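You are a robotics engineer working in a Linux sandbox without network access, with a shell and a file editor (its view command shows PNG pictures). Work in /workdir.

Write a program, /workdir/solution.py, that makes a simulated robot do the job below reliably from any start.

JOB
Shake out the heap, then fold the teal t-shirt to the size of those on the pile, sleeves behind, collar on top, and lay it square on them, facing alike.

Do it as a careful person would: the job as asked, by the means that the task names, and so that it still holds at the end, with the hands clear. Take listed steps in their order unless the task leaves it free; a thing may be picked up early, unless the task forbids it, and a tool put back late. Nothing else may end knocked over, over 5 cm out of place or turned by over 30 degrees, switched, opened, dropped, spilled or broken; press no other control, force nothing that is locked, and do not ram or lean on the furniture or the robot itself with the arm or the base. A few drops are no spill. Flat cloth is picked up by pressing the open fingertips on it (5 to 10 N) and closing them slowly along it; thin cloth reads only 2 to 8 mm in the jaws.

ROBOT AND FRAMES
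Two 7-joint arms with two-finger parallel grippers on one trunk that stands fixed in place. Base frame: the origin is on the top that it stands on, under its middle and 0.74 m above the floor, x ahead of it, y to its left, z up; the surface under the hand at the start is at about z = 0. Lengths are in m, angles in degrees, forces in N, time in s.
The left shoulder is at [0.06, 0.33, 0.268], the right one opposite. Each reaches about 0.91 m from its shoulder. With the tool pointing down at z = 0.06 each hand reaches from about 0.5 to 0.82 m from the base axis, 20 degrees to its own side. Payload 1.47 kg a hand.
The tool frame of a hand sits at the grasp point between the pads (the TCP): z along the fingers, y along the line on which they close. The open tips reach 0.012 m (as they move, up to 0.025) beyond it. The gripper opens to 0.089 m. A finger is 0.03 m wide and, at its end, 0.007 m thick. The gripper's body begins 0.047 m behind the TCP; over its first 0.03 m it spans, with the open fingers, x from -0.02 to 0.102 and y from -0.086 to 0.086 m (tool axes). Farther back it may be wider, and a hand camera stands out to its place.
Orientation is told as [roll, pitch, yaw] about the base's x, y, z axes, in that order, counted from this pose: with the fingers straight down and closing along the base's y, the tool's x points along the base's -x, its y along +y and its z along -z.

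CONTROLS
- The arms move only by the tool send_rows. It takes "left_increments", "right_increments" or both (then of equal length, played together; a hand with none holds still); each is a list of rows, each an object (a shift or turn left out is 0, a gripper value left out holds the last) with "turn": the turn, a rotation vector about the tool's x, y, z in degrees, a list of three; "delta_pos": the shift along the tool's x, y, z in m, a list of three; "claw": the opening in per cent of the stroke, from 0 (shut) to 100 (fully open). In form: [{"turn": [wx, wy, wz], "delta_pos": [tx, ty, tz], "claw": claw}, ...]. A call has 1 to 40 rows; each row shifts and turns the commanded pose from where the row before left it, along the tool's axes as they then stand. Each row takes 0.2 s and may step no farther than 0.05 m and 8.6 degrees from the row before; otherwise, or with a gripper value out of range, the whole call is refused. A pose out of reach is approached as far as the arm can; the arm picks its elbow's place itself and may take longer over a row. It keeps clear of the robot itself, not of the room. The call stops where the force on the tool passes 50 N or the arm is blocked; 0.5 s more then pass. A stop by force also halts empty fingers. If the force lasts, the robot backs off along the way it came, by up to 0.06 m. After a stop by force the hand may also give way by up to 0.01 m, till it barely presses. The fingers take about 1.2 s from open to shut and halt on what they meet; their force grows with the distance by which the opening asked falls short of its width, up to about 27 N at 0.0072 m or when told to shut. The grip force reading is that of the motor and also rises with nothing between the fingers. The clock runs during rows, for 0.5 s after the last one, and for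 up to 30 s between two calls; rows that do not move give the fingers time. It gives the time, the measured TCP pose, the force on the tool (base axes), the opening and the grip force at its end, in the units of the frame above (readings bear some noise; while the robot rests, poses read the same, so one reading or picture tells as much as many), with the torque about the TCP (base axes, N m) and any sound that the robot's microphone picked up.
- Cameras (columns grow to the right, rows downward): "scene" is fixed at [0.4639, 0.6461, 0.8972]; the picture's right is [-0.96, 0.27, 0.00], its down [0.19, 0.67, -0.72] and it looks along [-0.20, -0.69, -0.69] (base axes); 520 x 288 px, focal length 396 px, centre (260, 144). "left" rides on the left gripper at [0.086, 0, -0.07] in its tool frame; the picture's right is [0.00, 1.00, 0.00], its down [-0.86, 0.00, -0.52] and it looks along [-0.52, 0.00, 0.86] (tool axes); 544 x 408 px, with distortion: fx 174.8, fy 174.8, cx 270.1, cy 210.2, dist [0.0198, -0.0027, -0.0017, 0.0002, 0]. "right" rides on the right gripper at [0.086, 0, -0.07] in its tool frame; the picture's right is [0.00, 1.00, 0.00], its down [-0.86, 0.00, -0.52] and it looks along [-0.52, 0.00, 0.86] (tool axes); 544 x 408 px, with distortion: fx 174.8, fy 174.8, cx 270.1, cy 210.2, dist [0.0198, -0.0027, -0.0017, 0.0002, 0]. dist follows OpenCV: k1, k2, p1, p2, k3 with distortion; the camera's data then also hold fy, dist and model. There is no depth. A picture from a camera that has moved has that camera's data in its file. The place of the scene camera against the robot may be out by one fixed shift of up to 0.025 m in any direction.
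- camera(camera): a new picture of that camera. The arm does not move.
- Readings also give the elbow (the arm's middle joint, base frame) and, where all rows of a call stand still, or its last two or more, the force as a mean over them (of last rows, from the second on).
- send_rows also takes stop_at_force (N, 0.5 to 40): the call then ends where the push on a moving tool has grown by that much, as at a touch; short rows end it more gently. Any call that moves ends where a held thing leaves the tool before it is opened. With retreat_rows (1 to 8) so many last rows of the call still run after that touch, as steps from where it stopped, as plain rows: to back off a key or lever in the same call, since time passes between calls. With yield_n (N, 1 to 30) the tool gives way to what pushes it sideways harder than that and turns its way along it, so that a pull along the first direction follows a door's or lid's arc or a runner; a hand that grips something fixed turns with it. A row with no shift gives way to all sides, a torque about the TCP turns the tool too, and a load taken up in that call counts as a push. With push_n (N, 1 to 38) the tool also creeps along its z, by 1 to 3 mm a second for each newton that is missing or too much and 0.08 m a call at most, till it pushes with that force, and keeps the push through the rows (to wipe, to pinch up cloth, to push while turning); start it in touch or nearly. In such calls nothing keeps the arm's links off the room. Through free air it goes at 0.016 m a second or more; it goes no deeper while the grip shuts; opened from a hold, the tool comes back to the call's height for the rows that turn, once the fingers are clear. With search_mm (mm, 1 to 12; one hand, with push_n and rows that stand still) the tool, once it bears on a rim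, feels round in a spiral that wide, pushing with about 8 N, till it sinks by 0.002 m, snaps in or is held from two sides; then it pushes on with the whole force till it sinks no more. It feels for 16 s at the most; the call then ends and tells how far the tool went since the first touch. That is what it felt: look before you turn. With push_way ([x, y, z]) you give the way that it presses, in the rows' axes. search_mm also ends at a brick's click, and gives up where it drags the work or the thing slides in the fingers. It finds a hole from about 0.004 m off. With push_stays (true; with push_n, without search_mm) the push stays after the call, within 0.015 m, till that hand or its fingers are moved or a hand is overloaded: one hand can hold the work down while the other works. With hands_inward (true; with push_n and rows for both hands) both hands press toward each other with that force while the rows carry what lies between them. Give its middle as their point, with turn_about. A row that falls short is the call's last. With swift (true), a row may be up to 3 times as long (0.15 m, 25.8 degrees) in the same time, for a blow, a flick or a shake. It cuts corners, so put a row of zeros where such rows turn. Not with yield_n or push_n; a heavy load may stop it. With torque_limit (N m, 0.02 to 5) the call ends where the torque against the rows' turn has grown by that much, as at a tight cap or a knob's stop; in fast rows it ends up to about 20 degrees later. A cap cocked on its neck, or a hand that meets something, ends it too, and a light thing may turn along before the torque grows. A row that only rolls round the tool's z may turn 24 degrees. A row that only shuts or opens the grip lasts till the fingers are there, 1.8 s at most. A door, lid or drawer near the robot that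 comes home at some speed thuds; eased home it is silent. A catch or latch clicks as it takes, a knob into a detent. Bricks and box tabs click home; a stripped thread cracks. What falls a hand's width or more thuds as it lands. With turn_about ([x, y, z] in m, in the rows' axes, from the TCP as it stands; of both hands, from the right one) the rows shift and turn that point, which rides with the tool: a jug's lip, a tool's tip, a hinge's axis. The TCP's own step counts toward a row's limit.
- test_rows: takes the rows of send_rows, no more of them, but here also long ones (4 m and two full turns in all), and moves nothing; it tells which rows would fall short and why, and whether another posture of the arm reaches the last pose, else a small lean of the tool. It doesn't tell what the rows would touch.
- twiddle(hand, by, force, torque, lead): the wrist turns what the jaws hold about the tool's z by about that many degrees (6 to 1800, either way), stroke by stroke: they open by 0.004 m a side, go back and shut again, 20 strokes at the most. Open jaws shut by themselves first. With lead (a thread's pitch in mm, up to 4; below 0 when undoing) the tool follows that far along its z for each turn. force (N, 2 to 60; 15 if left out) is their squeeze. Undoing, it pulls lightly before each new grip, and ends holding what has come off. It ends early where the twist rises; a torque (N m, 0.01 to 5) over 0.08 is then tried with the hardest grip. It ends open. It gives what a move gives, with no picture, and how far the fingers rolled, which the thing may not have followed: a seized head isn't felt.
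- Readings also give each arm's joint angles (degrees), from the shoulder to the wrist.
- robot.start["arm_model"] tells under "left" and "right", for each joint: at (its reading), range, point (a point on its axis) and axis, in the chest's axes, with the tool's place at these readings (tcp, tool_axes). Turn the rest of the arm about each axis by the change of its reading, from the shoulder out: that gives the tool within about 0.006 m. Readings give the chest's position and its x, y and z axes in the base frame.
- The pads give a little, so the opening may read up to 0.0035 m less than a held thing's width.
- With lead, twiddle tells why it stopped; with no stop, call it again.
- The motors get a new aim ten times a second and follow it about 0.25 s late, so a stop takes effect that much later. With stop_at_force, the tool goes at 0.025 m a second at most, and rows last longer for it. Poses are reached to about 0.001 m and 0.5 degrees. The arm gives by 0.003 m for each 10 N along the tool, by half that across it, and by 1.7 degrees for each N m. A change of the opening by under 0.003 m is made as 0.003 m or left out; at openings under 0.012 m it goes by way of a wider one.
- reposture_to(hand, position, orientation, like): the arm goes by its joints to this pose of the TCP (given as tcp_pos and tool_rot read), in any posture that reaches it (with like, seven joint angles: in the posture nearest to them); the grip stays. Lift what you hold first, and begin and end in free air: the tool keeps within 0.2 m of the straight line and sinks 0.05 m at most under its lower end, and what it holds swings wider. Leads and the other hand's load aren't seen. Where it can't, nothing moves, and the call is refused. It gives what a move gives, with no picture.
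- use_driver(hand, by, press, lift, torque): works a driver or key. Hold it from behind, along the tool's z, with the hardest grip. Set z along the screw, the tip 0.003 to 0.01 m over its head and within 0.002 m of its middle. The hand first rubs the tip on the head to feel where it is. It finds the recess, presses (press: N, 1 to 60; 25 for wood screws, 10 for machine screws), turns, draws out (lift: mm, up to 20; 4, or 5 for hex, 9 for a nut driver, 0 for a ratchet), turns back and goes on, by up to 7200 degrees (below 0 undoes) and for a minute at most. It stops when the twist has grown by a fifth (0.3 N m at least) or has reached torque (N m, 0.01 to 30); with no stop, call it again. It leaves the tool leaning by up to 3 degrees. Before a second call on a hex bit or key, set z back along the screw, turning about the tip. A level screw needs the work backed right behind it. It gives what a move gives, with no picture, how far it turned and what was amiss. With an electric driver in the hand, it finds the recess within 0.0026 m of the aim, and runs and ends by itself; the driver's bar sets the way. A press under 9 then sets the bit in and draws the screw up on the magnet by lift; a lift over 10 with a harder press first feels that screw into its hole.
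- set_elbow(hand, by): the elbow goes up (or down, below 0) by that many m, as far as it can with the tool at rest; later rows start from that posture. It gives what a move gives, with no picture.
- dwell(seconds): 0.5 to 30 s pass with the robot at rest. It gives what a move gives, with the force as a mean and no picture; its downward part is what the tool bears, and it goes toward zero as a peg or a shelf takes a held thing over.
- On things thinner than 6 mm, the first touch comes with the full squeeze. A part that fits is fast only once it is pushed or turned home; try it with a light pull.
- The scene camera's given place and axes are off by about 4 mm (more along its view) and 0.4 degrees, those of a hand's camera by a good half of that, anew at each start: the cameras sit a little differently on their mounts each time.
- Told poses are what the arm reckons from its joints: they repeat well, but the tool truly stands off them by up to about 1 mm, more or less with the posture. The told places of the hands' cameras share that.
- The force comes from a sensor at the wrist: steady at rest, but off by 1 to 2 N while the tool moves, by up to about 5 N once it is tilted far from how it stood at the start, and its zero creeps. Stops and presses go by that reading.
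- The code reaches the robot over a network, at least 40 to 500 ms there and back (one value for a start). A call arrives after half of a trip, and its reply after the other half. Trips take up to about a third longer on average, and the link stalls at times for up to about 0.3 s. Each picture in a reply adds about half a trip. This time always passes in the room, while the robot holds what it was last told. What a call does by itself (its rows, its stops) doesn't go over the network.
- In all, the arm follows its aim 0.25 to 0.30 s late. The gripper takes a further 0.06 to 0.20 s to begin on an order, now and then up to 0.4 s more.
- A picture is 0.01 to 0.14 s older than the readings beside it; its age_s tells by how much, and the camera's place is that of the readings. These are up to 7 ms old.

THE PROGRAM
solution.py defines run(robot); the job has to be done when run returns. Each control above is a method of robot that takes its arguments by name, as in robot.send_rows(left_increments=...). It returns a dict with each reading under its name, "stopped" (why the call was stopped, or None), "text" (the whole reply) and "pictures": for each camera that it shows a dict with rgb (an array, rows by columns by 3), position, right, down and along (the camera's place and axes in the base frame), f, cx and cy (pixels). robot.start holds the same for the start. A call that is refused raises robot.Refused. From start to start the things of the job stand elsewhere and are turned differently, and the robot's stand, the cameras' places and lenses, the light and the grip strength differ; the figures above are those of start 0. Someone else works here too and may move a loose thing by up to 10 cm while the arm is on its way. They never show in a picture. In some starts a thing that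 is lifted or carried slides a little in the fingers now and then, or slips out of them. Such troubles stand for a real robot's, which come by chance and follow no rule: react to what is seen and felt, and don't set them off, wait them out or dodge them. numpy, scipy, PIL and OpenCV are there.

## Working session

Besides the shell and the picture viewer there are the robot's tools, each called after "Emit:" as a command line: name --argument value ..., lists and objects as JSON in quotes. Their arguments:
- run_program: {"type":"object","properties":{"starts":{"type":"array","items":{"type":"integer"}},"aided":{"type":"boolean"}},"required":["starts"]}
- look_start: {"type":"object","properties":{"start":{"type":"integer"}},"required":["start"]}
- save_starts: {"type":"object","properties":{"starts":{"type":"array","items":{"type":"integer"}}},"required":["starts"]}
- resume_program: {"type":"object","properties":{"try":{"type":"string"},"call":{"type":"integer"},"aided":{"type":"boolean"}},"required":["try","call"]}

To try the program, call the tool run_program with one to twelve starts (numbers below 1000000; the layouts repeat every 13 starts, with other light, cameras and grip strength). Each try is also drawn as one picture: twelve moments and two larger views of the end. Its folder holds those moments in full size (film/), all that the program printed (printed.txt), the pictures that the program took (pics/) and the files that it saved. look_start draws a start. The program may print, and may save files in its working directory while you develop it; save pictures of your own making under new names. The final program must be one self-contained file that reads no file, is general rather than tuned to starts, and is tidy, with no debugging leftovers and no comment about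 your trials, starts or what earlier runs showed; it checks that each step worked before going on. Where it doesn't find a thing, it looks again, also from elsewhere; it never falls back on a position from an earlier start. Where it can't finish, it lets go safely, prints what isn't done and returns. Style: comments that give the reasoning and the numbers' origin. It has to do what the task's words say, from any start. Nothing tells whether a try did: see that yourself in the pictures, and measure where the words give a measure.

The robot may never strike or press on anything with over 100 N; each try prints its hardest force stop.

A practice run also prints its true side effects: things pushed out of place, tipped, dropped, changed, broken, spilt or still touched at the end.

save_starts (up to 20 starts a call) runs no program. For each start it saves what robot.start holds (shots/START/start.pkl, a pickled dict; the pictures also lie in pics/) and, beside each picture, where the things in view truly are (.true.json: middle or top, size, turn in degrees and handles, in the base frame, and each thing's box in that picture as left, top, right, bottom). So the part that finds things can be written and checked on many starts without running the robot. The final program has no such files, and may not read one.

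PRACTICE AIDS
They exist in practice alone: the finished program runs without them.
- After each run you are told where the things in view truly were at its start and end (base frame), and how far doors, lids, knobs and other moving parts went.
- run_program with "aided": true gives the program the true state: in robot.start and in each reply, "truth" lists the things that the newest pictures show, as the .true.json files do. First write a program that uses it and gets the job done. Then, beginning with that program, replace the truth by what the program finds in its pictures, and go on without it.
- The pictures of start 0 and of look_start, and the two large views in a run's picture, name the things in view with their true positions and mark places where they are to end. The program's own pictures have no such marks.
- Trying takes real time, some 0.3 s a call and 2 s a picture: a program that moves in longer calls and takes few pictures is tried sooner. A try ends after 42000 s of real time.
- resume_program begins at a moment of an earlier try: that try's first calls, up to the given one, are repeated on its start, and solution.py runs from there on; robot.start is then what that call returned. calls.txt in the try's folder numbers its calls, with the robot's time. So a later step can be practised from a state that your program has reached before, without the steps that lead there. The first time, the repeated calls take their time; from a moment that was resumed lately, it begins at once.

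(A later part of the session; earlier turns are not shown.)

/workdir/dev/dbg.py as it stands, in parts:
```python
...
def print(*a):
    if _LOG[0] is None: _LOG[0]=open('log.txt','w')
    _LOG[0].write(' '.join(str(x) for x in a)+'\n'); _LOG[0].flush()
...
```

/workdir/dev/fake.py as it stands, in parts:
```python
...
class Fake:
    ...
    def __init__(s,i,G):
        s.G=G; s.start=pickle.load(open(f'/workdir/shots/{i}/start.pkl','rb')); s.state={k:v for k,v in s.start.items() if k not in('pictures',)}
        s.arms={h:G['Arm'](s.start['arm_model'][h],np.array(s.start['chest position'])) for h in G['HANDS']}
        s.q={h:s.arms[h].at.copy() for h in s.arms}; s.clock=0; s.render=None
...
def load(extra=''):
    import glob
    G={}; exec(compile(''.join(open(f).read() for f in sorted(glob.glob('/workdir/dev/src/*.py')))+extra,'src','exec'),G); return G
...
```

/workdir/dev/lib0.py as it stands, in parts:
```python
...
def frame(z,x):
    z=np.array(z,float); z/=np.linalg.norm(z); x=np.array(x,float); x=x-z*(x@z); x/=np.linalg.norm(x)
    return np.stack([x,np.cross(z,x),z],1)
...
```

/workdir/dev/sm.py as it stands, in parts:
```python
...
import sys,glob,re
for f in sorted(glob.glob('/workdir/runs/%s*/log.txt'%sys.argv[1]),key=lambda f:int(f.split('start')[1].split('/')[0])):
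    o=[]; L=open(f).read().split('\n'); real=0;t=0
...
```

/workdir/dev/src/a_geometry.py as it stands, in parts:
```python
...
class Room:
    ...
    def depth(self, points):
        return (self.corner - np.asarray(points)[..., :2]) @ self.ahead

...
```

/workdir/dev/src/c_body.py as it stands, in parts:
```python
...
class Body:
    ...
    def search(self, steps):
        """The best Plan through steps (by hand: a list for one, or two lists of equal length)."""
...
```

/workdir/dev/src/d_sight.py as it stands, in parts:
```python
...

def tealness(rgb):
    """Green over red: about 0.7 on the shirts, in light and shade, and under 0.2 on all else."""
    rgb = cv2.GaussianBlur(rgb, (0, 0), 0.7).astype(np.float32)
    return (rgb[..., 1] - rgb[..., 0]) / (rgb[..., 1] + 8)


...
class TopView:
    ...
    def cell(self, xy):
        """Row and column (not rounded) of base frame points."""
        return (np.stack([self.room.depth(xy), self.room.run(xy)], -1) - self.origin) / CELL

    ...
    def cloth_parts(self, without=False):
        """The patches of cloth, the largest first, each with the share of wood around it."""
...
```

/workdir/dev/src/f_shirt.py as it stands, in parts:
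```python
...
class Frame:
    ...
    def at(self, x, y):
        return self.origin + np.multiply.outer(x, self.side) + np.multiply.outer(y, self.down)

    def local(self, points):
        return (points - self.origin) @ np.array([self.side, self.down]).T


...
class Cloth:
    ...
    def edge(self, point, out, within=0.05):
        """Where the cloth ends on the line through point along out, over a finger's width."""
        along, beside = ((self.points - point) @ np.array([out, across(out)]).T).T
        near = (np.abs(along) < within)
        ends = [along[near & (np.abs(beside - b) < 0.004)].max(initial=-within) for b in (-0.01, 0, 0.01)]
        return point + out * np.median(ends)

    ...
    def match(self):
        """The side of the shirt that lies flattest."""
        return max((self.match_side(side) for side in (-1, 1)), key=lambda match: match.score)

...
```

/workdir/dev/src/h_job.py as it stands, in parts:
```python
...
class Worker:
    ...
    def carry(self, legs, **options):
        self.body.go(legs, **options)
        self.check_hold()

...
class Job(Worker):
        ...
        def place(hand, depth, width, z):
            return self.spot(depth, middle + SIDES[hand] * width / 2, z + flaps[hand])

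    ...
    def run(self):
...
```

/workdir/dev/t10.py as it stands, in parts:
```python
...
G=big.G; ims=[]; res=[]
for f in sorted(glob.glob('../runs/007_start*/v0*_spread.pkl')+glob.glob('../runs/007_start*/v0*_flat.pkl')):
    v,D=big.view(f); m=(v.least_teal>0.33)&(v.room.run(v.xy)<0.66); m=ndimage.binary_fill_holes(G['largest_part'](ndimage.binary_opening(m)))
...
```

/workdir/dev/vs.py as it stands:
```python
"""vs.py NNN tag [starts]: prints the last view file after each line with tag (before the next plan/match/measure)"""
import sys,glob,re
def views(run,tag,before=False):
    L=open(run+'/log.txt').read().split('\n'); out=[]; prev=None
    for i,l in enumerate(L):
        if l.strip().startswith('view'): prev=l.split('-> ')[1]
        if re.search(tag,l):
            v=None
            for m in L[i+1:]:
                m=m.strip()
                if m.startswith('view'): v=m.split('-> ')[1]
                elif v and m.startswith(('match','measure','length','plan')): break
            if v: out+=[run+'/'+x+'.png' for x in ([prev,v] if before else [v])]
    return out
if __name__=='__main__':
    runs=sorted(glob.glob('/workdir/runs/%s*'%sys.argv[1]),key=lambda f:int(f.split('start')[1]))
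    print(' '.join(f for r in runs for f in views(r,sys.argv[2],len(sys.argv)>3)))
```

View /workdir/dev/m.png

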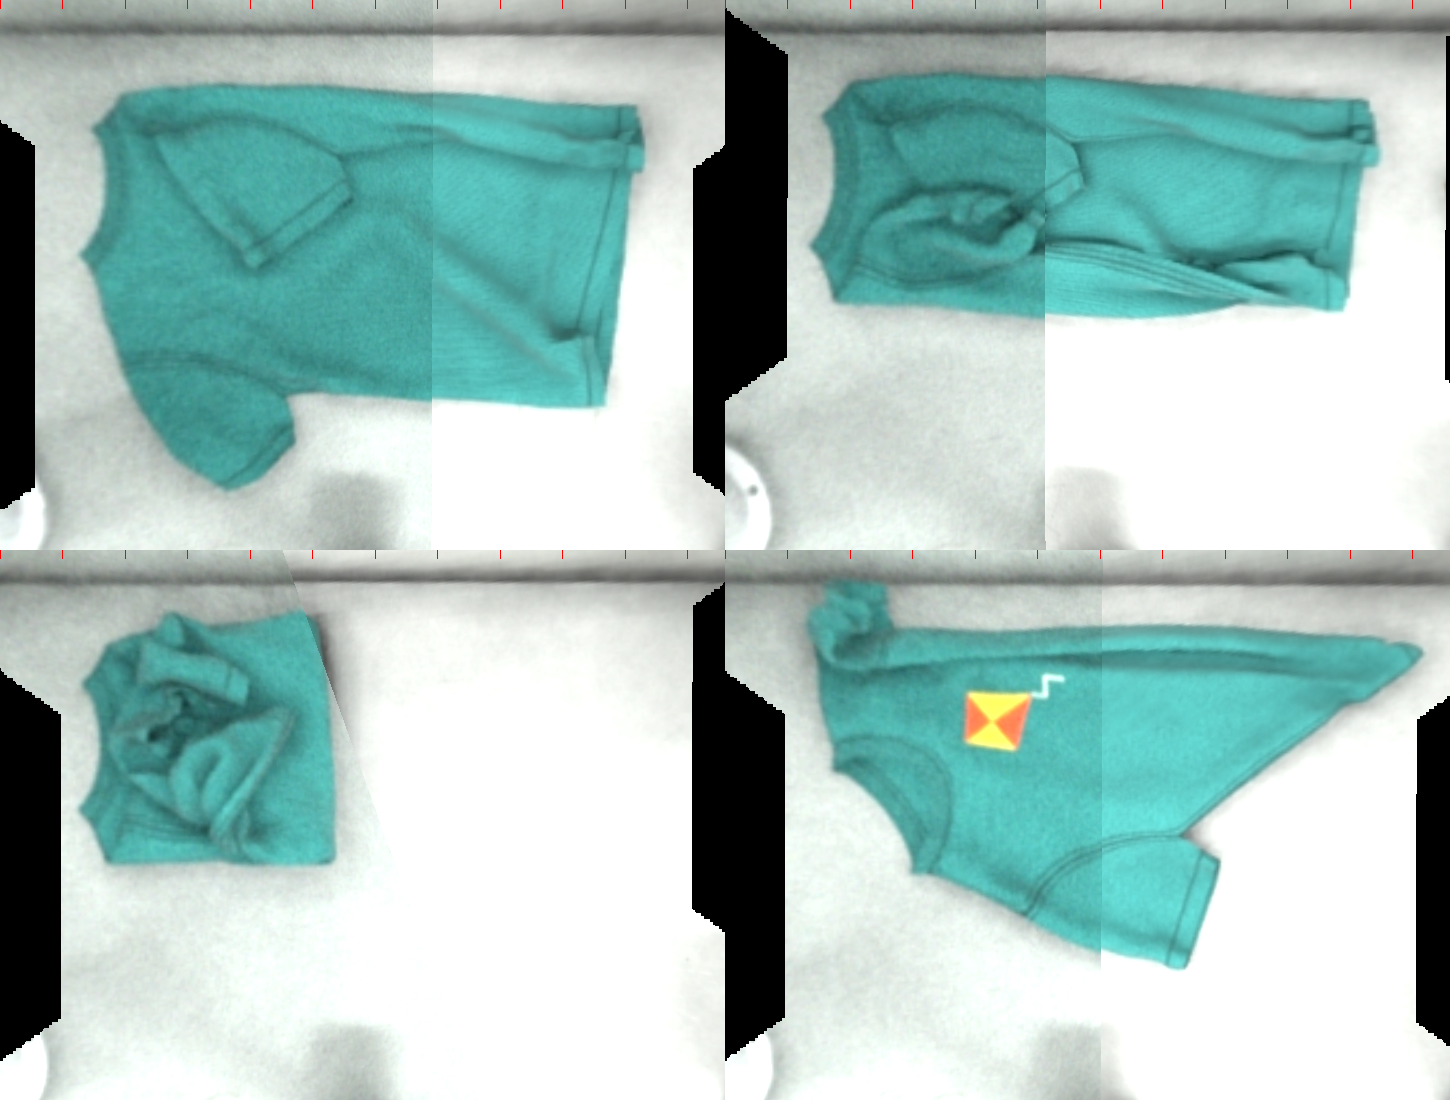

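```bash
cd /workdir/dev; cat > big.py <<'EOF'
import fake,pickle,sys,numpy as np,cv2
from PIL import Image
G=fake.load()
def view(f,height=0.004):
    D=pickle.load(open(f,'rb')); room=G['Room'](D['corner'],D['angle']); return G['TopView'](room,D['shots'],height),D
if __name__=='__main__':
    a=sys.argv[1:]; cols=2; px=.0008; size=(.44,.58); z=.003
    while a[0].startswith('-'):
        if a[0]=='-c': cols=int(a[1])
        if a[0]=='-p': px=float(a[1])
        if a[0]=='-s': size=eval(a[1])
        if a[0]=='-z': z=float(a[1])
        a=a[2:]
    ims=[]
    for f in a:
        f=f.replace('/workdir/runs/','').replace('../runs/','').replace('.png','').replace('.pkl','')
        v,D=view('../runs/'+f+'.pkl',z); room=v.room
        parts=v.cloth_parts(); want=[m for m,w in parts if (w>0.2)==(z>0.03)] or [m for m,w in parts]
        xy=v.xy[want[0]] if want else v.xy[100:101,200]; cd,cr=[(q.min()+q.max())/2 for q in (room.depth(xy),room.run(xy))]
        d,r=np.meshgrid(cd+px*(np.arange(int(size[0]/px))-size[0]/px/2),cr+px*(np.arange(int(size[1]/px))-size[1]/px/2),indexing='ij'); P=np.dstack([room.place(d[...,None],r[...,None]),np.full(d.shape,z)])
        im=np.zeros(d.shape+(3,),np.uint8); best=np.zeros(d.shape)
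        for p,h in D['shots']:
            rgb,seen=G['sample'](p,p['rgb'],P,h); ray=p['position']-P; s=seen*ray[...,2]/np.linalg.norm(ray,axis=2); im[s>best]=rgb[s>best]; best=np.maximum(best,s)
        t=G['tealness'](im)>.4; gain=170/max(60,np.median(im[...,1][t])) if t.any() else 1.5
        im=np.clip(im*gain,0,255).astype(np.uint8)
        for x in np.arange(0,size[1],.05): cv2.line(im,(int(x/px),0),(int(x/px),6),(255,0,0))
        cv2.putText(im,f.replace('_start','/').replace('_view',''),(3,im.shape[0]-4),0,.4,(200,0,0),1)
        ims.append(im)
    while len(ims)%cols: ims.append(ims[0]*0)
    Image.fromarray(np.vstack([np.hstack(ims[i:i+cols]) for i in range(0,len(ims),cols)])).save('m.png')
EOF
python3 big.py -c 3 -p .0012 -s '(.36,.52)' 010_start0/v{06,08,10}_view 010_start2/v{11,13,15}_view 010_start7/v{06,08,10}_view 010_start8/v{13,15,17}_view 010_start12/v{06,08,10}_view
```

```text
(no output)
```

View /workdir/dev/m.png

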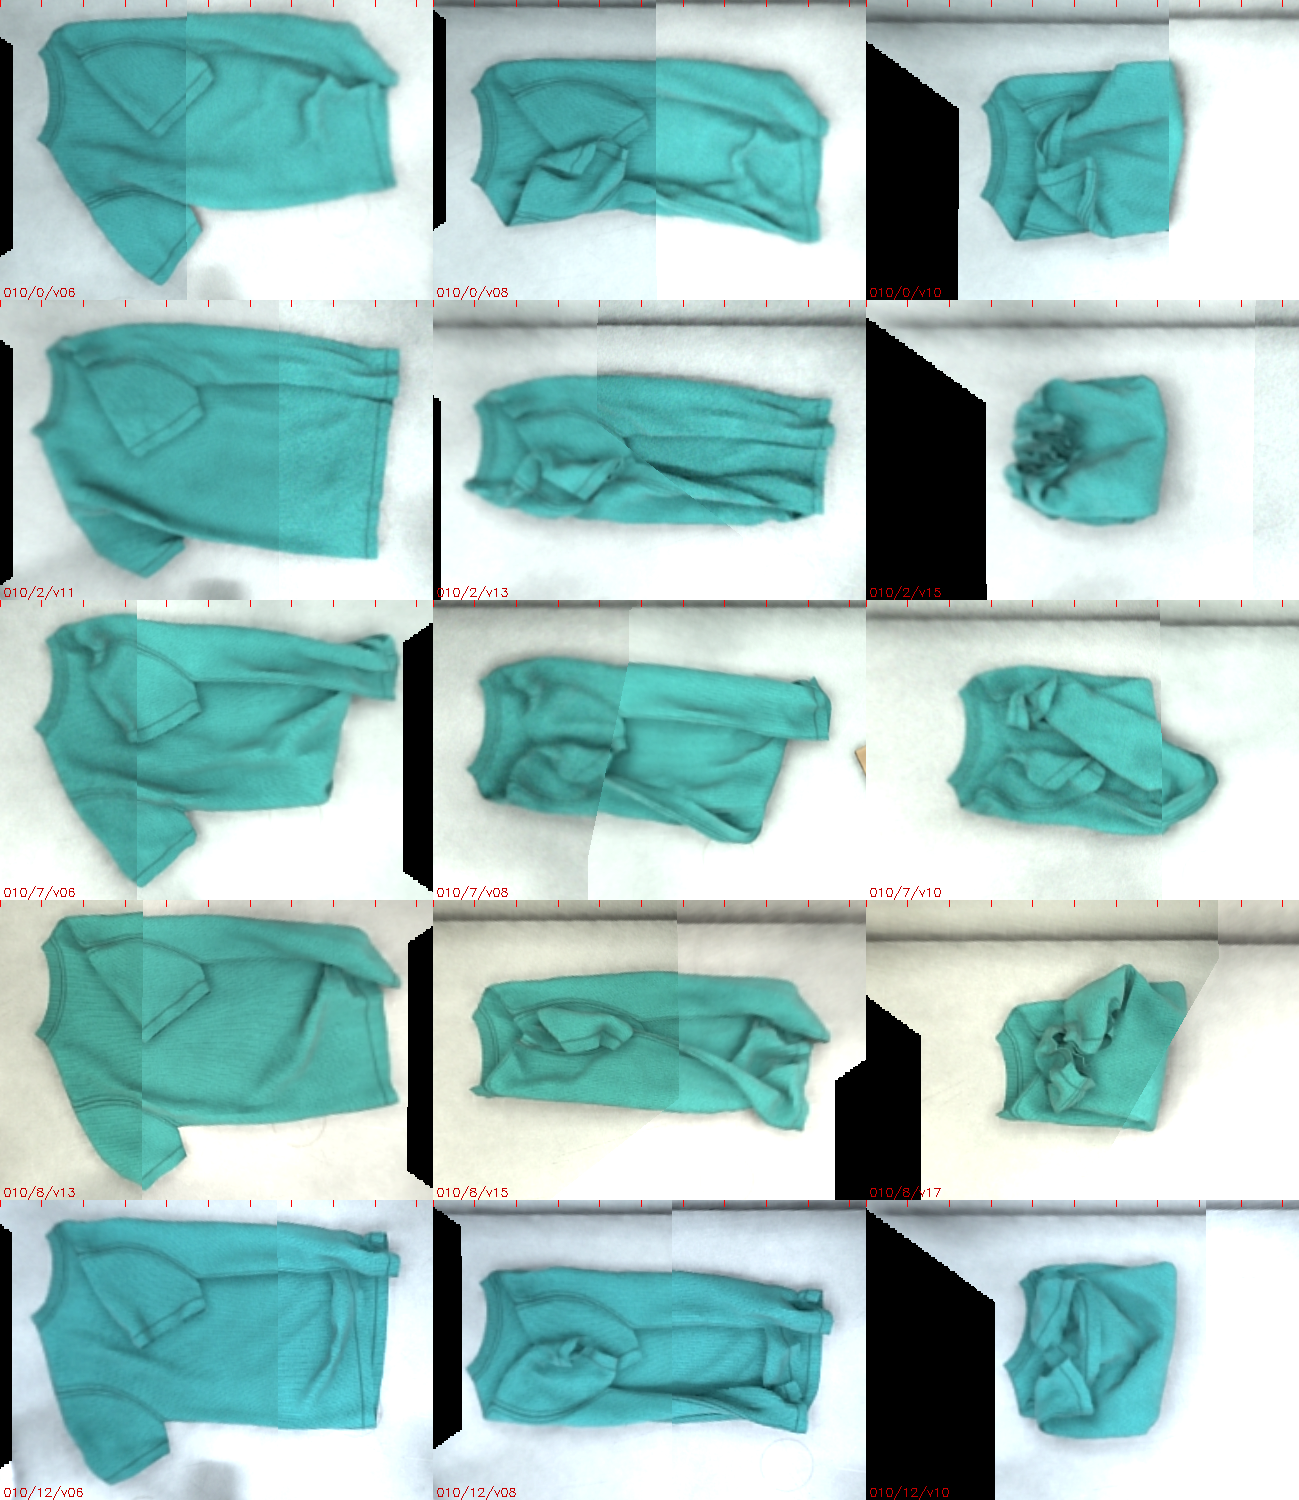

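```bash
cd /workdir/dev; cat mont.py; python3 - <<'EOF'
from PIL import Image
import glob
fs=[glob.glob(f'/workdir/runs/010_start{s}/v*folded_the_hem.jpg')[0] for s in (9,12,2,0)]
ims=[Image.open(f) for f in fs]
W=Image.new('RGB',(ims[0].width,408*len(ims)))
for k,i in enumerate(ims): W.paste(i,(0,408*k))
W.save('/workdir/dev/m.png')
EOF
grep -A14 "what=the hem" ../runs/010_start9/log.txt | cut -c1-220 | tail -16
```

```text
import sys,os
from PIL import Image, ImageDraw
def mont(files,out,cols=3,w=544):
    ims=[Image.open(f).convert('RGB') for f in files]
    ims=[i.resize((w,int(i.height*w/i.width)),Image.LANCZOS) for i in ims]
    h=max(i.height for i in ims); rows=(len(ims)+cols-1)//cols
    W=Image.new('RGB',(w*min(cols,len(ims)),h*rows))
    for k,(i,f) in enumerate(zip(ims,files)):
        ImageDraw.Draw(i).text((3,3),os.path.basename(f),fill=(255,255,0))
        W.paste(i,((k%cols)*w,(k//cols)*h))
    W.save(out)
if __name__=='__main__':
    a=sys.argv[1:]; cols=3; w=544
    while a[0].startswith('-'):
        if a[0]=='-c': cols=int(a[1])
        if a[0]=='-w': w=int(a[1])
        a=a[2:]
    mont(a,'/workdir/dev/m.png',cols,w)
    plan what=the hem margin=0.024 cost=6.158 cpu 11
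    plan what=the hem margin=0.022 cost=4.948 cpu 11
[72] t=117.2 real=2224 repost | L (0.143 -0.033 0.186) F[0.5, 0.7, 0.3] g40.0
[73] t=119.2 real=2228 repost | R (0.144 0.577 0.115) F[-0.3, 0.0, -0.3] g39.6
[74] t=120.2 real=2234 | R (0.144 0.577 0.039) F[-0.4, -0.3, -0.3] g54.4
[75] t=123.2 real=2288 | R (0.142 0.578 0.030) F[1.5, 1.1, 7.0] g4.8
[76] t=127.3 real=2396 | R (0.132 0.218 0.038) F[-0.3, 0.0, 0.2] g4.4
    folded the hem  | h (0.121 0.302 0.046) (0.116 0.329 0.041) (0.147 0.274 0.018) (0.177 0.289 0.011) n (0.125 0.179 0.002) open 0.24 top 0.062 -> v09_folded_the_hem
[80] t=129.0 real=2454 | R (0.132 0.218 0.039) F[-0.2, -0.5, 2.2] g40.4
[81] t=131.2 real=2508 | R (0.123 0.227 0.170) F[-0.4, -0.5, -0.1] g40.4
[82] t=134.8 real=2517 repost | R (0.188 0.511 0.182) F[-0.4, -0.4, -0.4] g40.4
[83] t=136.5 real=2522 repost | L (0.234 0.208 0.281) F[0.3, 0.1, 0.2] g40.0
[84] t=138.8 real=2528 repost | R (0.145 0.591 0.281) F[0.1, -0.2, 0.0] g40.4
    view cloth=A0.034 print0 seen=1.000 | h (0.118 0.293 0.050) (0.118 0.327 0.036) (0.152 0.275 0.019) (0.181 0.291 0.011) n (0.137 0.178 0.002) open 0.24 top 0.062 -> v10_view
    measure width=0.198 length=0.198 fill=0.879
[87] t=141.1 real=2534 repost | R (0.206 0.911 0.211) F[-0.3, -0.8, 0.3] g40.4
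```

View /workdir/dev/m.png

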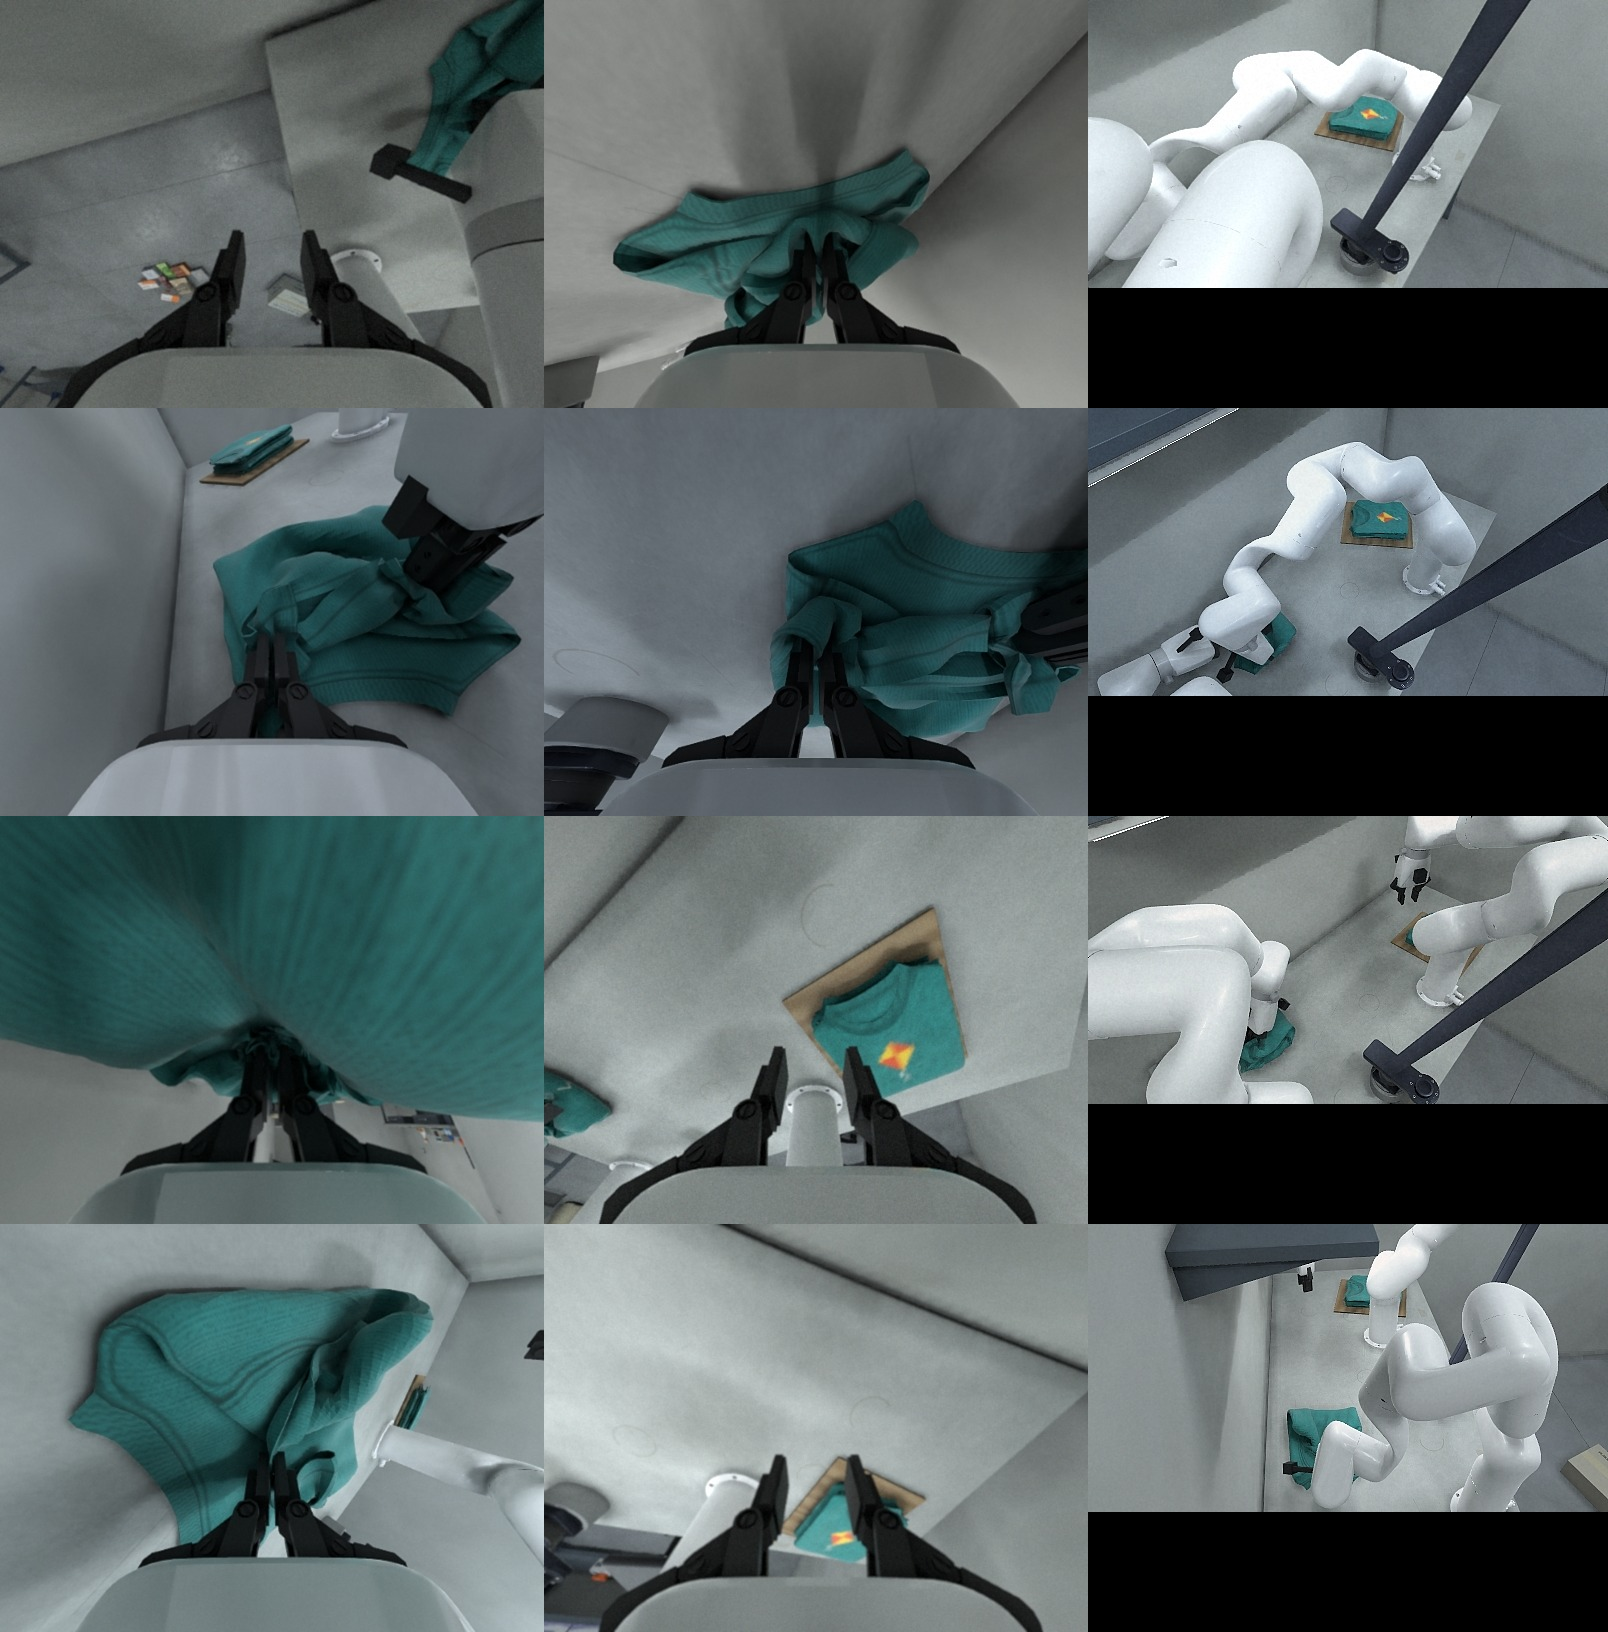

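```bash
cd /workdir/dev; cat > ph.py <<'EOF'
"""ph.py [-c cols] [-w width] cam(l,r,s) globs..."""
import sys,glob
from PIL import Image,ImageDraw
import numpy as np
a=sys.argv[1:]; cols=4; w=400
while a[0].startswith('-'):
    if a[0]=='-c': cols=int(a[1])
    if a[0]=='-w': w=int(a[1])
    a=a[2:]
ims=[]
for g in a[1:]:
    cams=a[0]
    if ':' in g: g,cams=g.split(':')
    for f in sorted(glob.glob('/workdir/runs/'+g+'*.jpg'))[-1:]:
        I=Image.open(f)
        for c in cams:
            k='lrs'.index(c); i=I.crop((544*k,0,min(I.width,544*(k+1)) if k<2 else I.width,408 if k<2 else 300))
            i=Image.fromarray((255*(np.asarray(i)/255.)**.75).astype(np.uint8)).resize((w,int(i.height*w/i.width)),Image.LANCZOS)
            ImageDraw.Draw(i).text((3,3),f[14:-4].replace('_start','/'),fill=(255,255,0)); ims.append(i)
h=max(i.height for i in ims); W=Image.new('RGB',(w*min(cols,len(ims)),h*((len(ims)+cols-1)//cols)))
for k,i in enumerate(ims): W.paste(i,((k%cols)*w,(k//cols)*h))
W.save('/workdir/dev/m.png')
EOF
python3 ph.py -c 4 -w 380 r 010_start{0,2,9,12}/*{packet_pinched,packet_up,over_pile,on_pile}
```

```text
(no output)
```

View /workdir/dev/m.png

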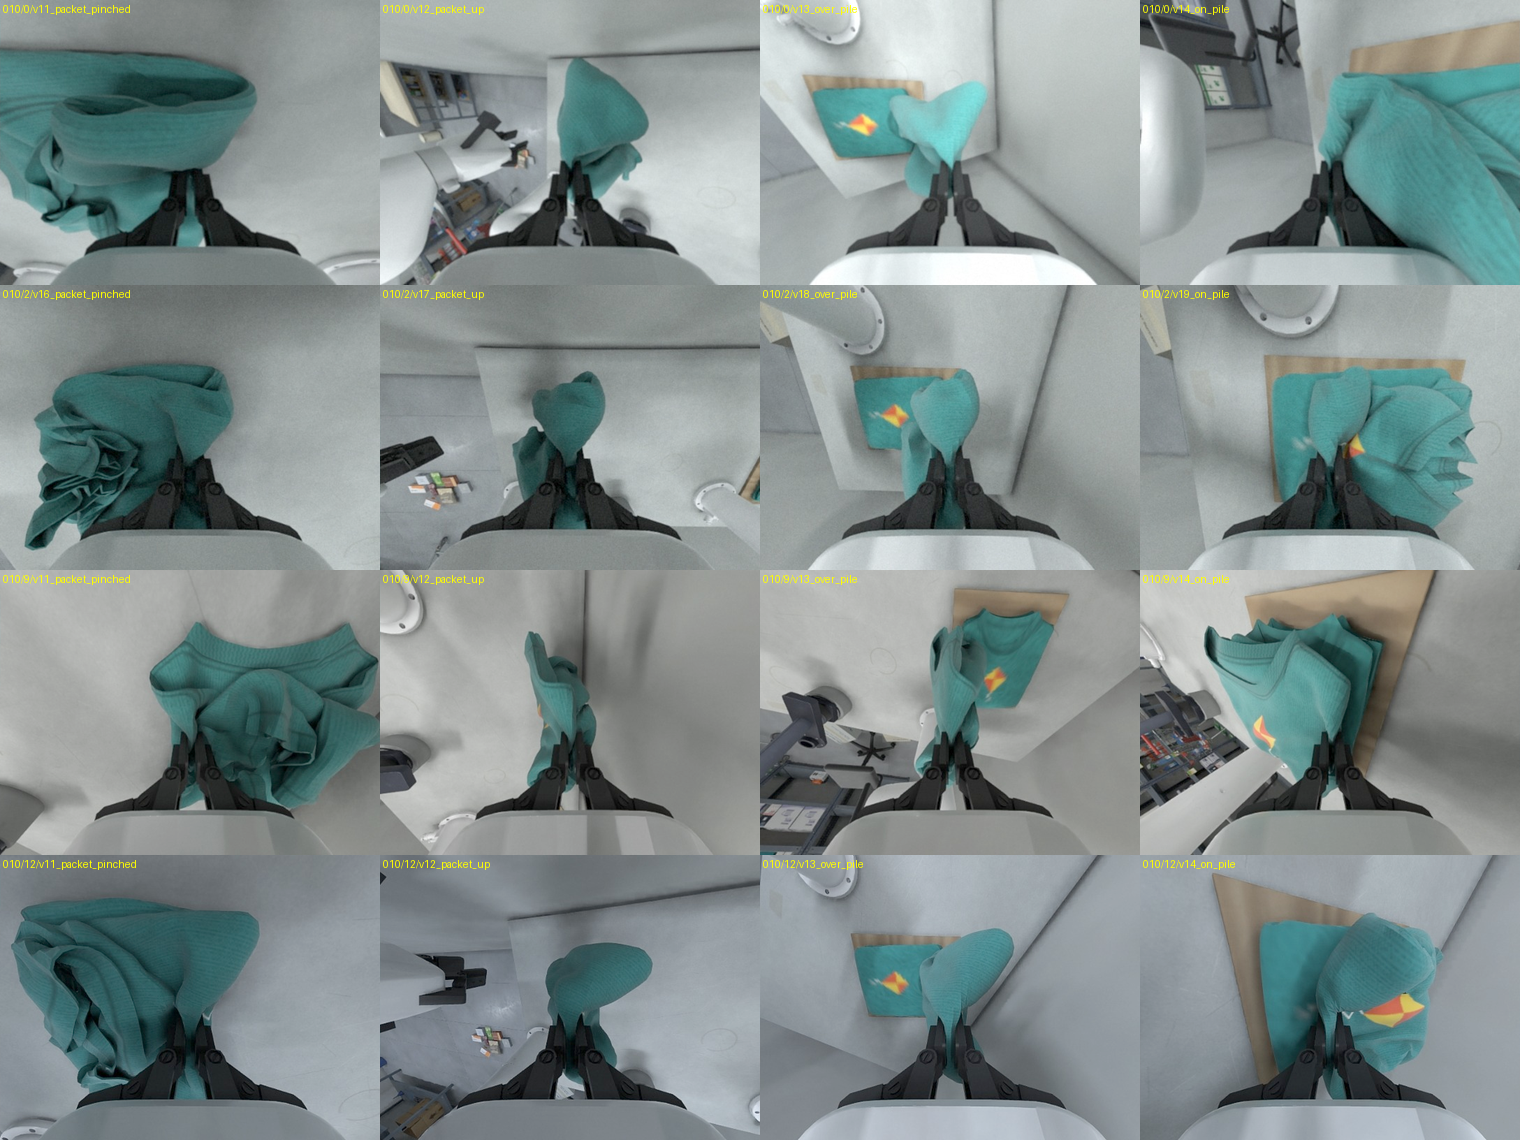

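```bash
cd /workdir/dev; cat pin.py; python3 - <<'EOF'
import glob,re
for r in sorted(glob.glob('/workdir/runs/010*'),key=lambda f:int(f.split('start')[1])):
    S={}
    for l in open(r+'/state.txt'):
        d=eval(l,{'array':lambda x:x,'np':__import__('numpy')}); S[d['n']]=d
    what=None; out=[]
    for l in open(r+'/log.txt'):
        m=re.search(r'what=(\w+ \w+)',l)
        if m: what=m.group(1)
        m=re.match(r'\[(\d+)\]',l)
        if m and 'push_n' in S[int(m.group(1))]['kw']:
            n=int(m.group(1)); d=S[n]; hs=[h for h in('left','right') if h+'_increments' in d['kw']]
            nx=[S[k] for k in sorted(S) if k>n][:1] or [d]
            out.append({'lifting the':'L','spreading the':'S','a side':'side','the hem':'hem','carrying the':'carry'}.get(what,what)+':'+'/'.join('%.1f'%(1000*nx[0][h+'_finger_gap']) for h in hs))
            p=d['kw']['push_n'],len(d['kw'][hs[0]+'_increments'])
    print(r.split('start')[1],p,' '.join(o for o in out if '/' in o or o[0] in 'hc'))
EOF
python3 - <<'EOF'
import pickle
D=pickle.load(open('/workdir/runs/010_start9/v15_end.pkl','rb')); print(D['all'])
EOF
```

```text
import sys,glob,numpy as np,fake
G=fake.load()
for f in sorted(glob.glob('/workdir/runs/%s*/state.txt'%sys.argv[1])):
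    S=[eval(l,{'array':np.array,'np':np}) for l in open(f)]
    for a,b in zip(S,S[1:]):
        if 'push_n' in b['kw']:
            for h in ('left','right'):
                if h+'_increments' in b['kw']:
                    R=G['Rotation'].from_euler('xyz',b[h+'_tool_rot'],degrees=True).as_matrix()@G['TOOL_DOWN']
                    print(f.split('/')[-2][9:],b['n'],h[0],'dt %.1f'%(b['clock']-a['clock']),'tilt %.0f'%np.degrees(np.arccos(-R[2,2])),'z %.0f>%.1f'%(a[h+'_tcp_pos'][2]*1e3,b[h+'_tcp_pos'][2]*1e3),'Fz %.1f'%b[h+'_wrist_force'][2],'g %.0f>%.1f'%(a[h+'_finger_gap']*1e3,b[h+'_finger_gap']*1e3),end=' ; ')
    print()
0 (7, 12) S:4.8/5.5 side:3.6/2.4 hem:3.6 carry:5.3
1 (7, 12) S:2.3/3.2 S:3.5/4.3 S:3.2/3.2
2 (9, 12) S:4.3/4.7 S:3.9/4.3 side:4.7/3.1 hem:6.2 carry:10.1
3 (7, 16) S:4.4/4.0
4 (9, 16) S:5.0/3.3 S:4.0/2.6
5 (7, 12) 
6 (9, 12) S:3.6/3.6
7 (7, 16) S:4.0/2.4 side:2.9/4.0 hem:4.0 carry:4.8
8 (9, 16) S:3.6/5.3 side:4.4/3.2 hem:6.5 carry:6.8
9 (7, 12) S:3.2/3.2 side:6.8/3.6 hem:4.4 carry:6.8
10 (9, 12) S:4.0/3.6 S:4.4/3.6 S:4.4/4.4
12 (7, 16) S:3.2/4.4 side:3.2/3.2 hem:3.6/3.2 carry:7.6
[{'name': 'teal t-shirt', 'centre': [0.284, -0.376, 0.063], 'corners': [[0.188, -0.317, 0.036], [0.232, -0.493, 0.074], [0.399, -0.433, 0.063], [0.33, -0.258, 0.063]], 'top_z': 0.092, 'own_corners': [[0.339, -0.285, 0.051], [0.265, -0.446, 0.052], [0.296, -0.396, 0.06], [0.296, -0.389, 0.078]], 'lies_open': 0.27, 'neck': [0.369, -0.332, 0.072]}, {'name': 'folded teal t-shirt', 'centre': [0.303, -0.394, 0.039], 'size': [0.189, 0.229, 0.021], 'yaw': -67.0, 'tilt': 0, 'foot_top_z': [0.029, 0.05]}, {'name': 'folded teal t-shirt', 'centre': [0.31, -0.387, 0.018], 'size': [0.189, 0.229, 0.021], 'yaw': -68.0, 'tilt': 0, 'foot_top_z': [0.006, 0.03]}, {'name': 'display board', 'centre':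 [0.305, -0.391, 0.004], 'size': [0.224, 0.27, 0.008], 'yaw': -67.0, 'tilt': 0, 'foot_top_z': [0.0, 0.008]}]
```

```bash
cd /workdir/dev; F=$(python3 vs.py 010 'stretched width=0.3[2-5].*->' b | tr ' ' '\n' | grep -E 'start(1|4|6|10)/' ); echo $F | sed 's#/workdir/runs/##g'; python3 big.py -c 4 -p .0015 -s '(.40,.57)' $F
```

```text
010_start1/v05_view.png 010_start1/v08_view.png 010_start1/v08_view.png 010_start1/v11_view.png 010_start4/v08_view.png 010_start4/v11_view.png 010_start6/v11_view.png 010_start6/v14_view.png 010_start10/v05_view.png 010_start10/v08_view.png 010_start10/v10_view.png 010_start10/v13_view.png
```

View /workdir/dev/m.png

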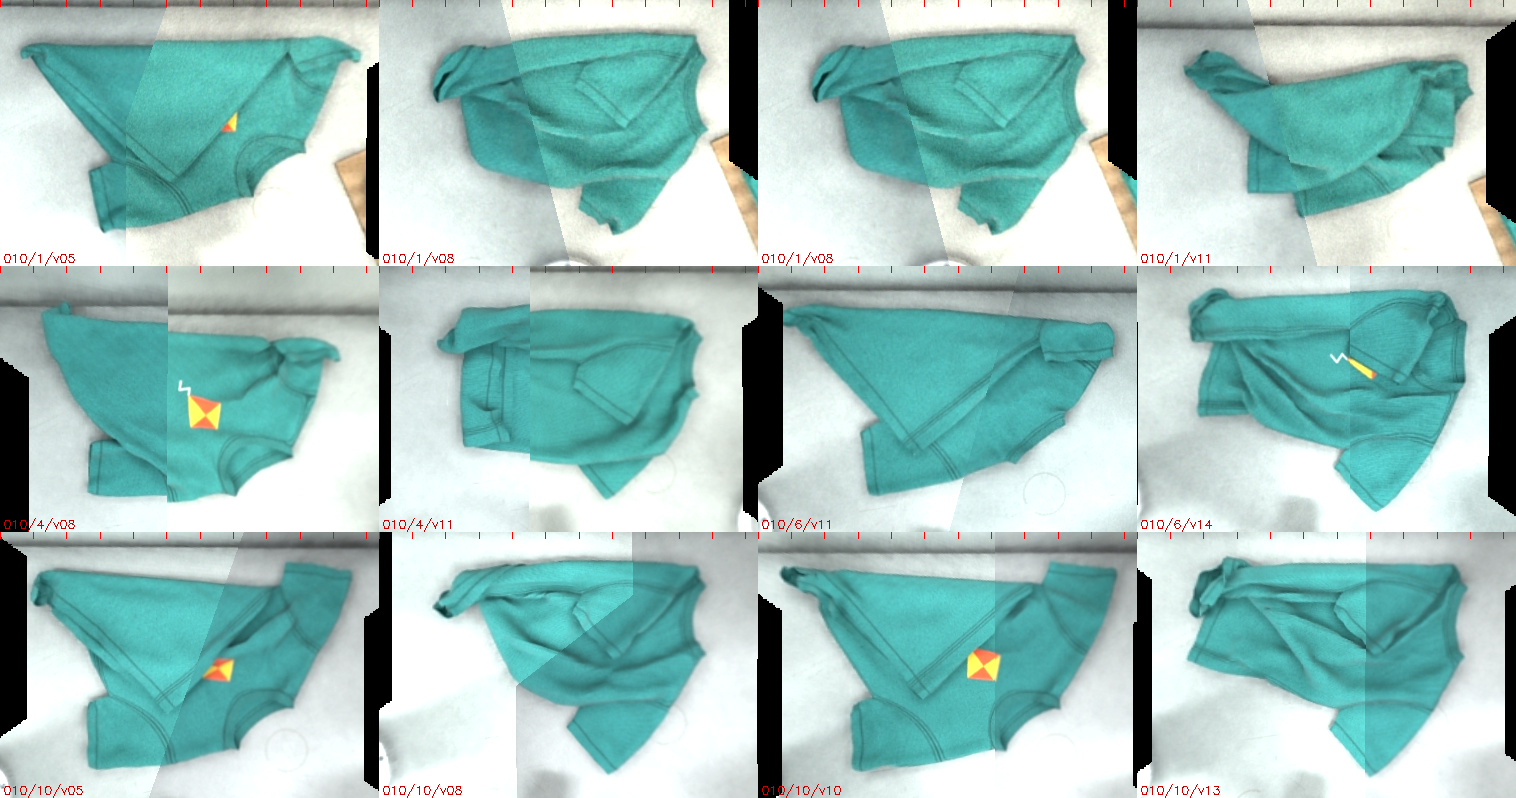

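```bash
cd /workdir/dev
python3 big.py -c 5 -p .0019 -s '(.38,.58)' 010_start3/v0{2,3,4,5,6,7,8,9}_view 010_start8/v0{2,3,4,5,6,7,8}_view 010_start5/v0{2,3,5,6,7,8}_view 010_start6/v0{2,3,4,5,6,7}_view 010_start1/v0{2,3}_view 2>&1 | tail -1
```

```text
(no output)
```

View /workdir/dev/m.png

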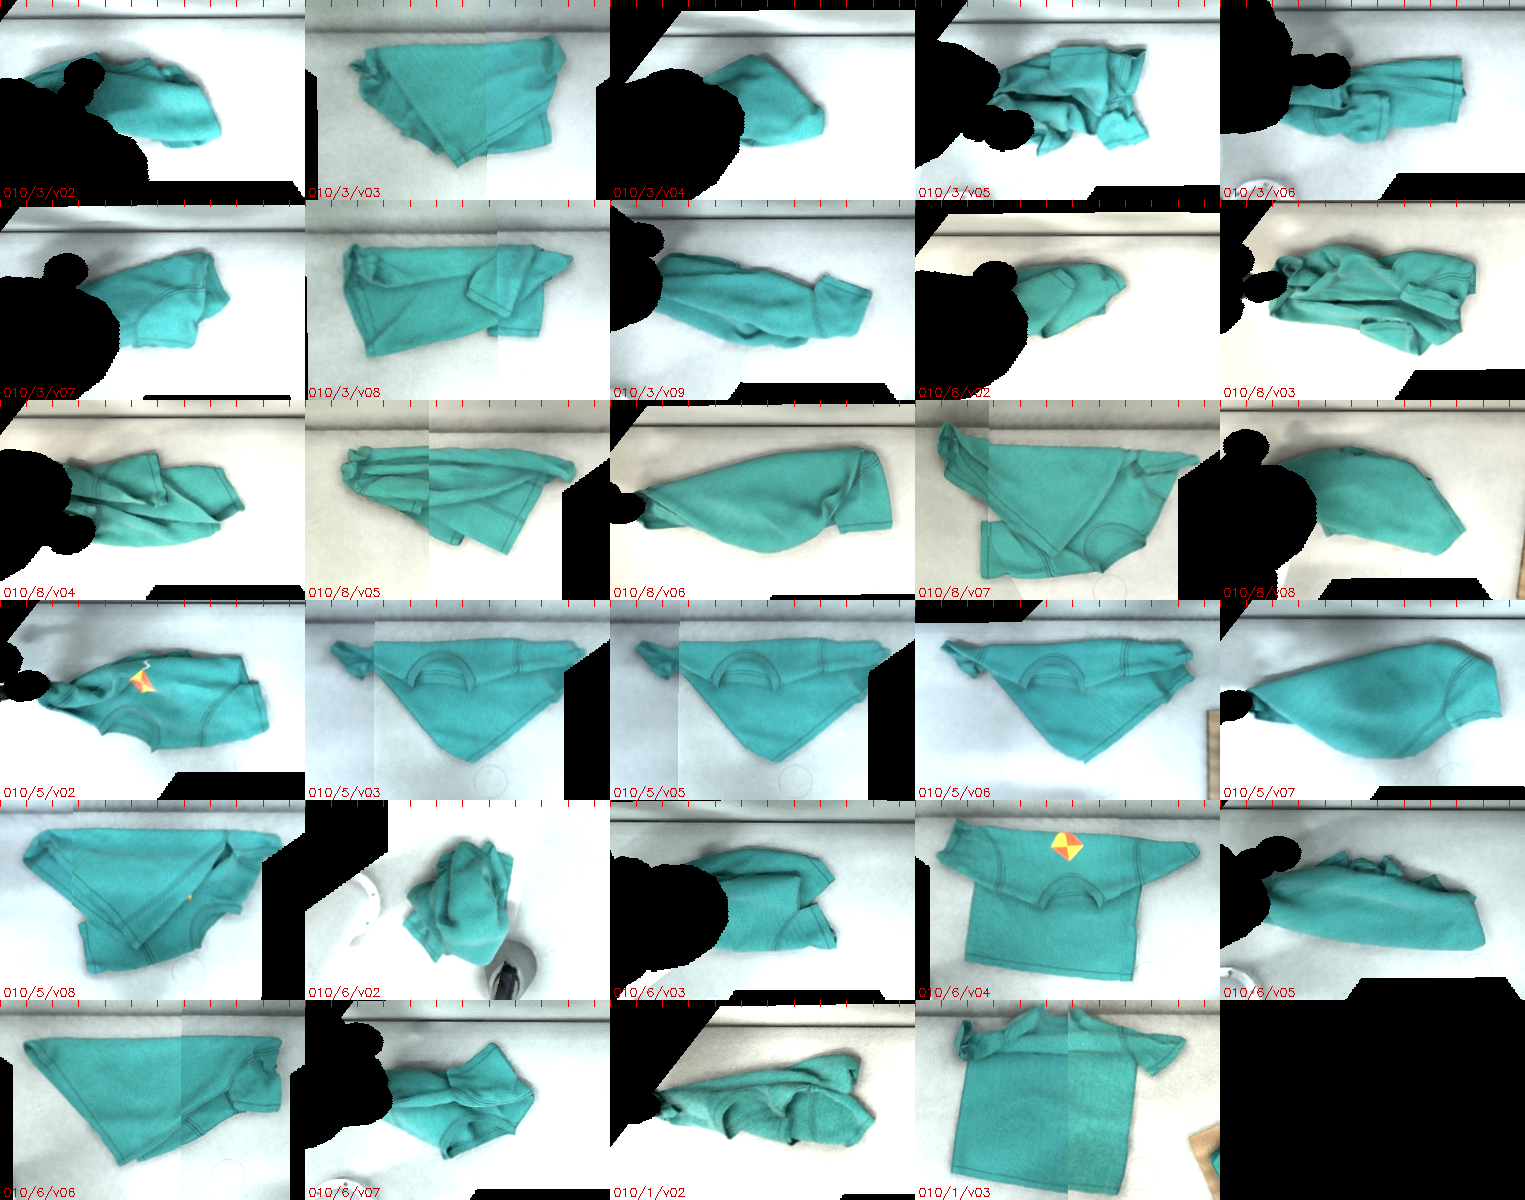

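```bash
cd /workdir/dev; cat > flap.py <<'EOF'
import glob,pickle,numpy as np,cv2,os
from scipy import ndimage
from big import G,view
unit,across,direction,heading=[G[k] for k in('unit','across','direction','heading')]
if not os.path.exists('diag.pkl'): done={}
else: done=pickle.load(open('diag.pkl','rb'))
for f in sorted(glob.glob('../runs/*/v*_view.pkl')):
    if f in done: continue
    done[f]=None
    try: v,D=view(f)
    except Exception as e: continue
    P=[m for m,w in v.cloth_parts() if w<.2]
    if not P or len(v.shots)<2: continue
    c=G['Cloth'](v,P[0])
    if c.area<.055: continue
    m=c.match(); done[f]=(c.area,m.score,m.parts,m.frame.origin,m.frame.down,m.side,np.ptp(v.room.run(c.points)),None if c.print is None else m.frame.local(c.print))
pickle.dump(done,open('diag.pkl','wb'))
print(len(done),sum(v is not None for v in done.values()))
EOF
time python3 flap.py; cat > flap2.py <<'EOF'
import pickle,numpy as np,cv2,sys
from scipy import ndimage
from PIL import Image
from big import G,view
unit,across,direction,heading=[G[k] for k in('unit','across','direction','heading')]
done=pickle.load(open('diag.pkl','rb')); R=[]
for f,d in done.items():
    if d is None or d[1]<.5 or d[6]<.455: continue
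    v,D=view(f); c=G['Cloth'](v,[m for m,w in v.cloth_parts() if w<.2][0]); fr=G['Frame'](d[3],d[4]); side=d[5]
    tip=c.points[np.argmax(c.points@unit(fr.down+.7*side*fr.side))]; pit=fr.at(-side*.158,.15)
    ax=unit(tip-pit); n=across(ax)*np.sign(across(ax)@fr.down)
    a=[c.edge(pit+(tip-pit)*t,n,.08) for t in(.2,.75)]; ax=unit(a[1]-a[0]); n=across(ax)
    mir=lambda p:p-2*np.multiply.outer((p-a[0])@n,n)
    o=np.arange(-.04,.041,.002); t=np.linspace(0,1,30)
    X=-side*(.153+o[:,None,None]*(1-t)+o[None,:,None]*t); P=mir(fr.at(X,.23+.14*t+0*X)).reshape(-1,30,2)
    nn=unit(mir(fr.at(1,0))-mir(fr.at(0,0)))
    g=np.log(v.rgb[...,1].astype(np.float32)+5)
    S=[v.at(g,P+k*nn) for k in(-.005,0,.005)]
    r=np.percentile((S[0]+S[2])/2-S[1],30,axis=1); k=r.argmax()
    im=np.clip(v.rgb*(150/np.median(v.rgb[...,1][c.mask])),0,255).astype(np.uint8)
    for p in P[k][[0,-1]]: cv2.circle(im,tuple(int(x) for x in v.cell(p)[::-1]),2,(255,0,0),-1)
    r0,c0=np.maximum(0,v.cell(c.centre).astype(int)-[70,140]); im=im[r0:r0+170,c0:c0+290].copy()
    cv2.putText(im,'%s %.2f r%.3f'%(f[8:-9].replace('_start','/'),d[1],r[k]),(2,165),0,.4,(200,0,0),1); R.append((r[k],im))
ims=[i for _,i in sorted(R,key=lambda x:x[0])]
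while len(ims)%6: ims.append(ims[0]*0)
Image.fromarray(np.vstack([np.hstack(ims[i:i+6]) for i in range(0,len(ims),6)])).save('m.png')
EOF
python3 flap2.py
```

```text
154 59
real	0m23.537s
user	0m34.406s
sys	0m1.372s
```

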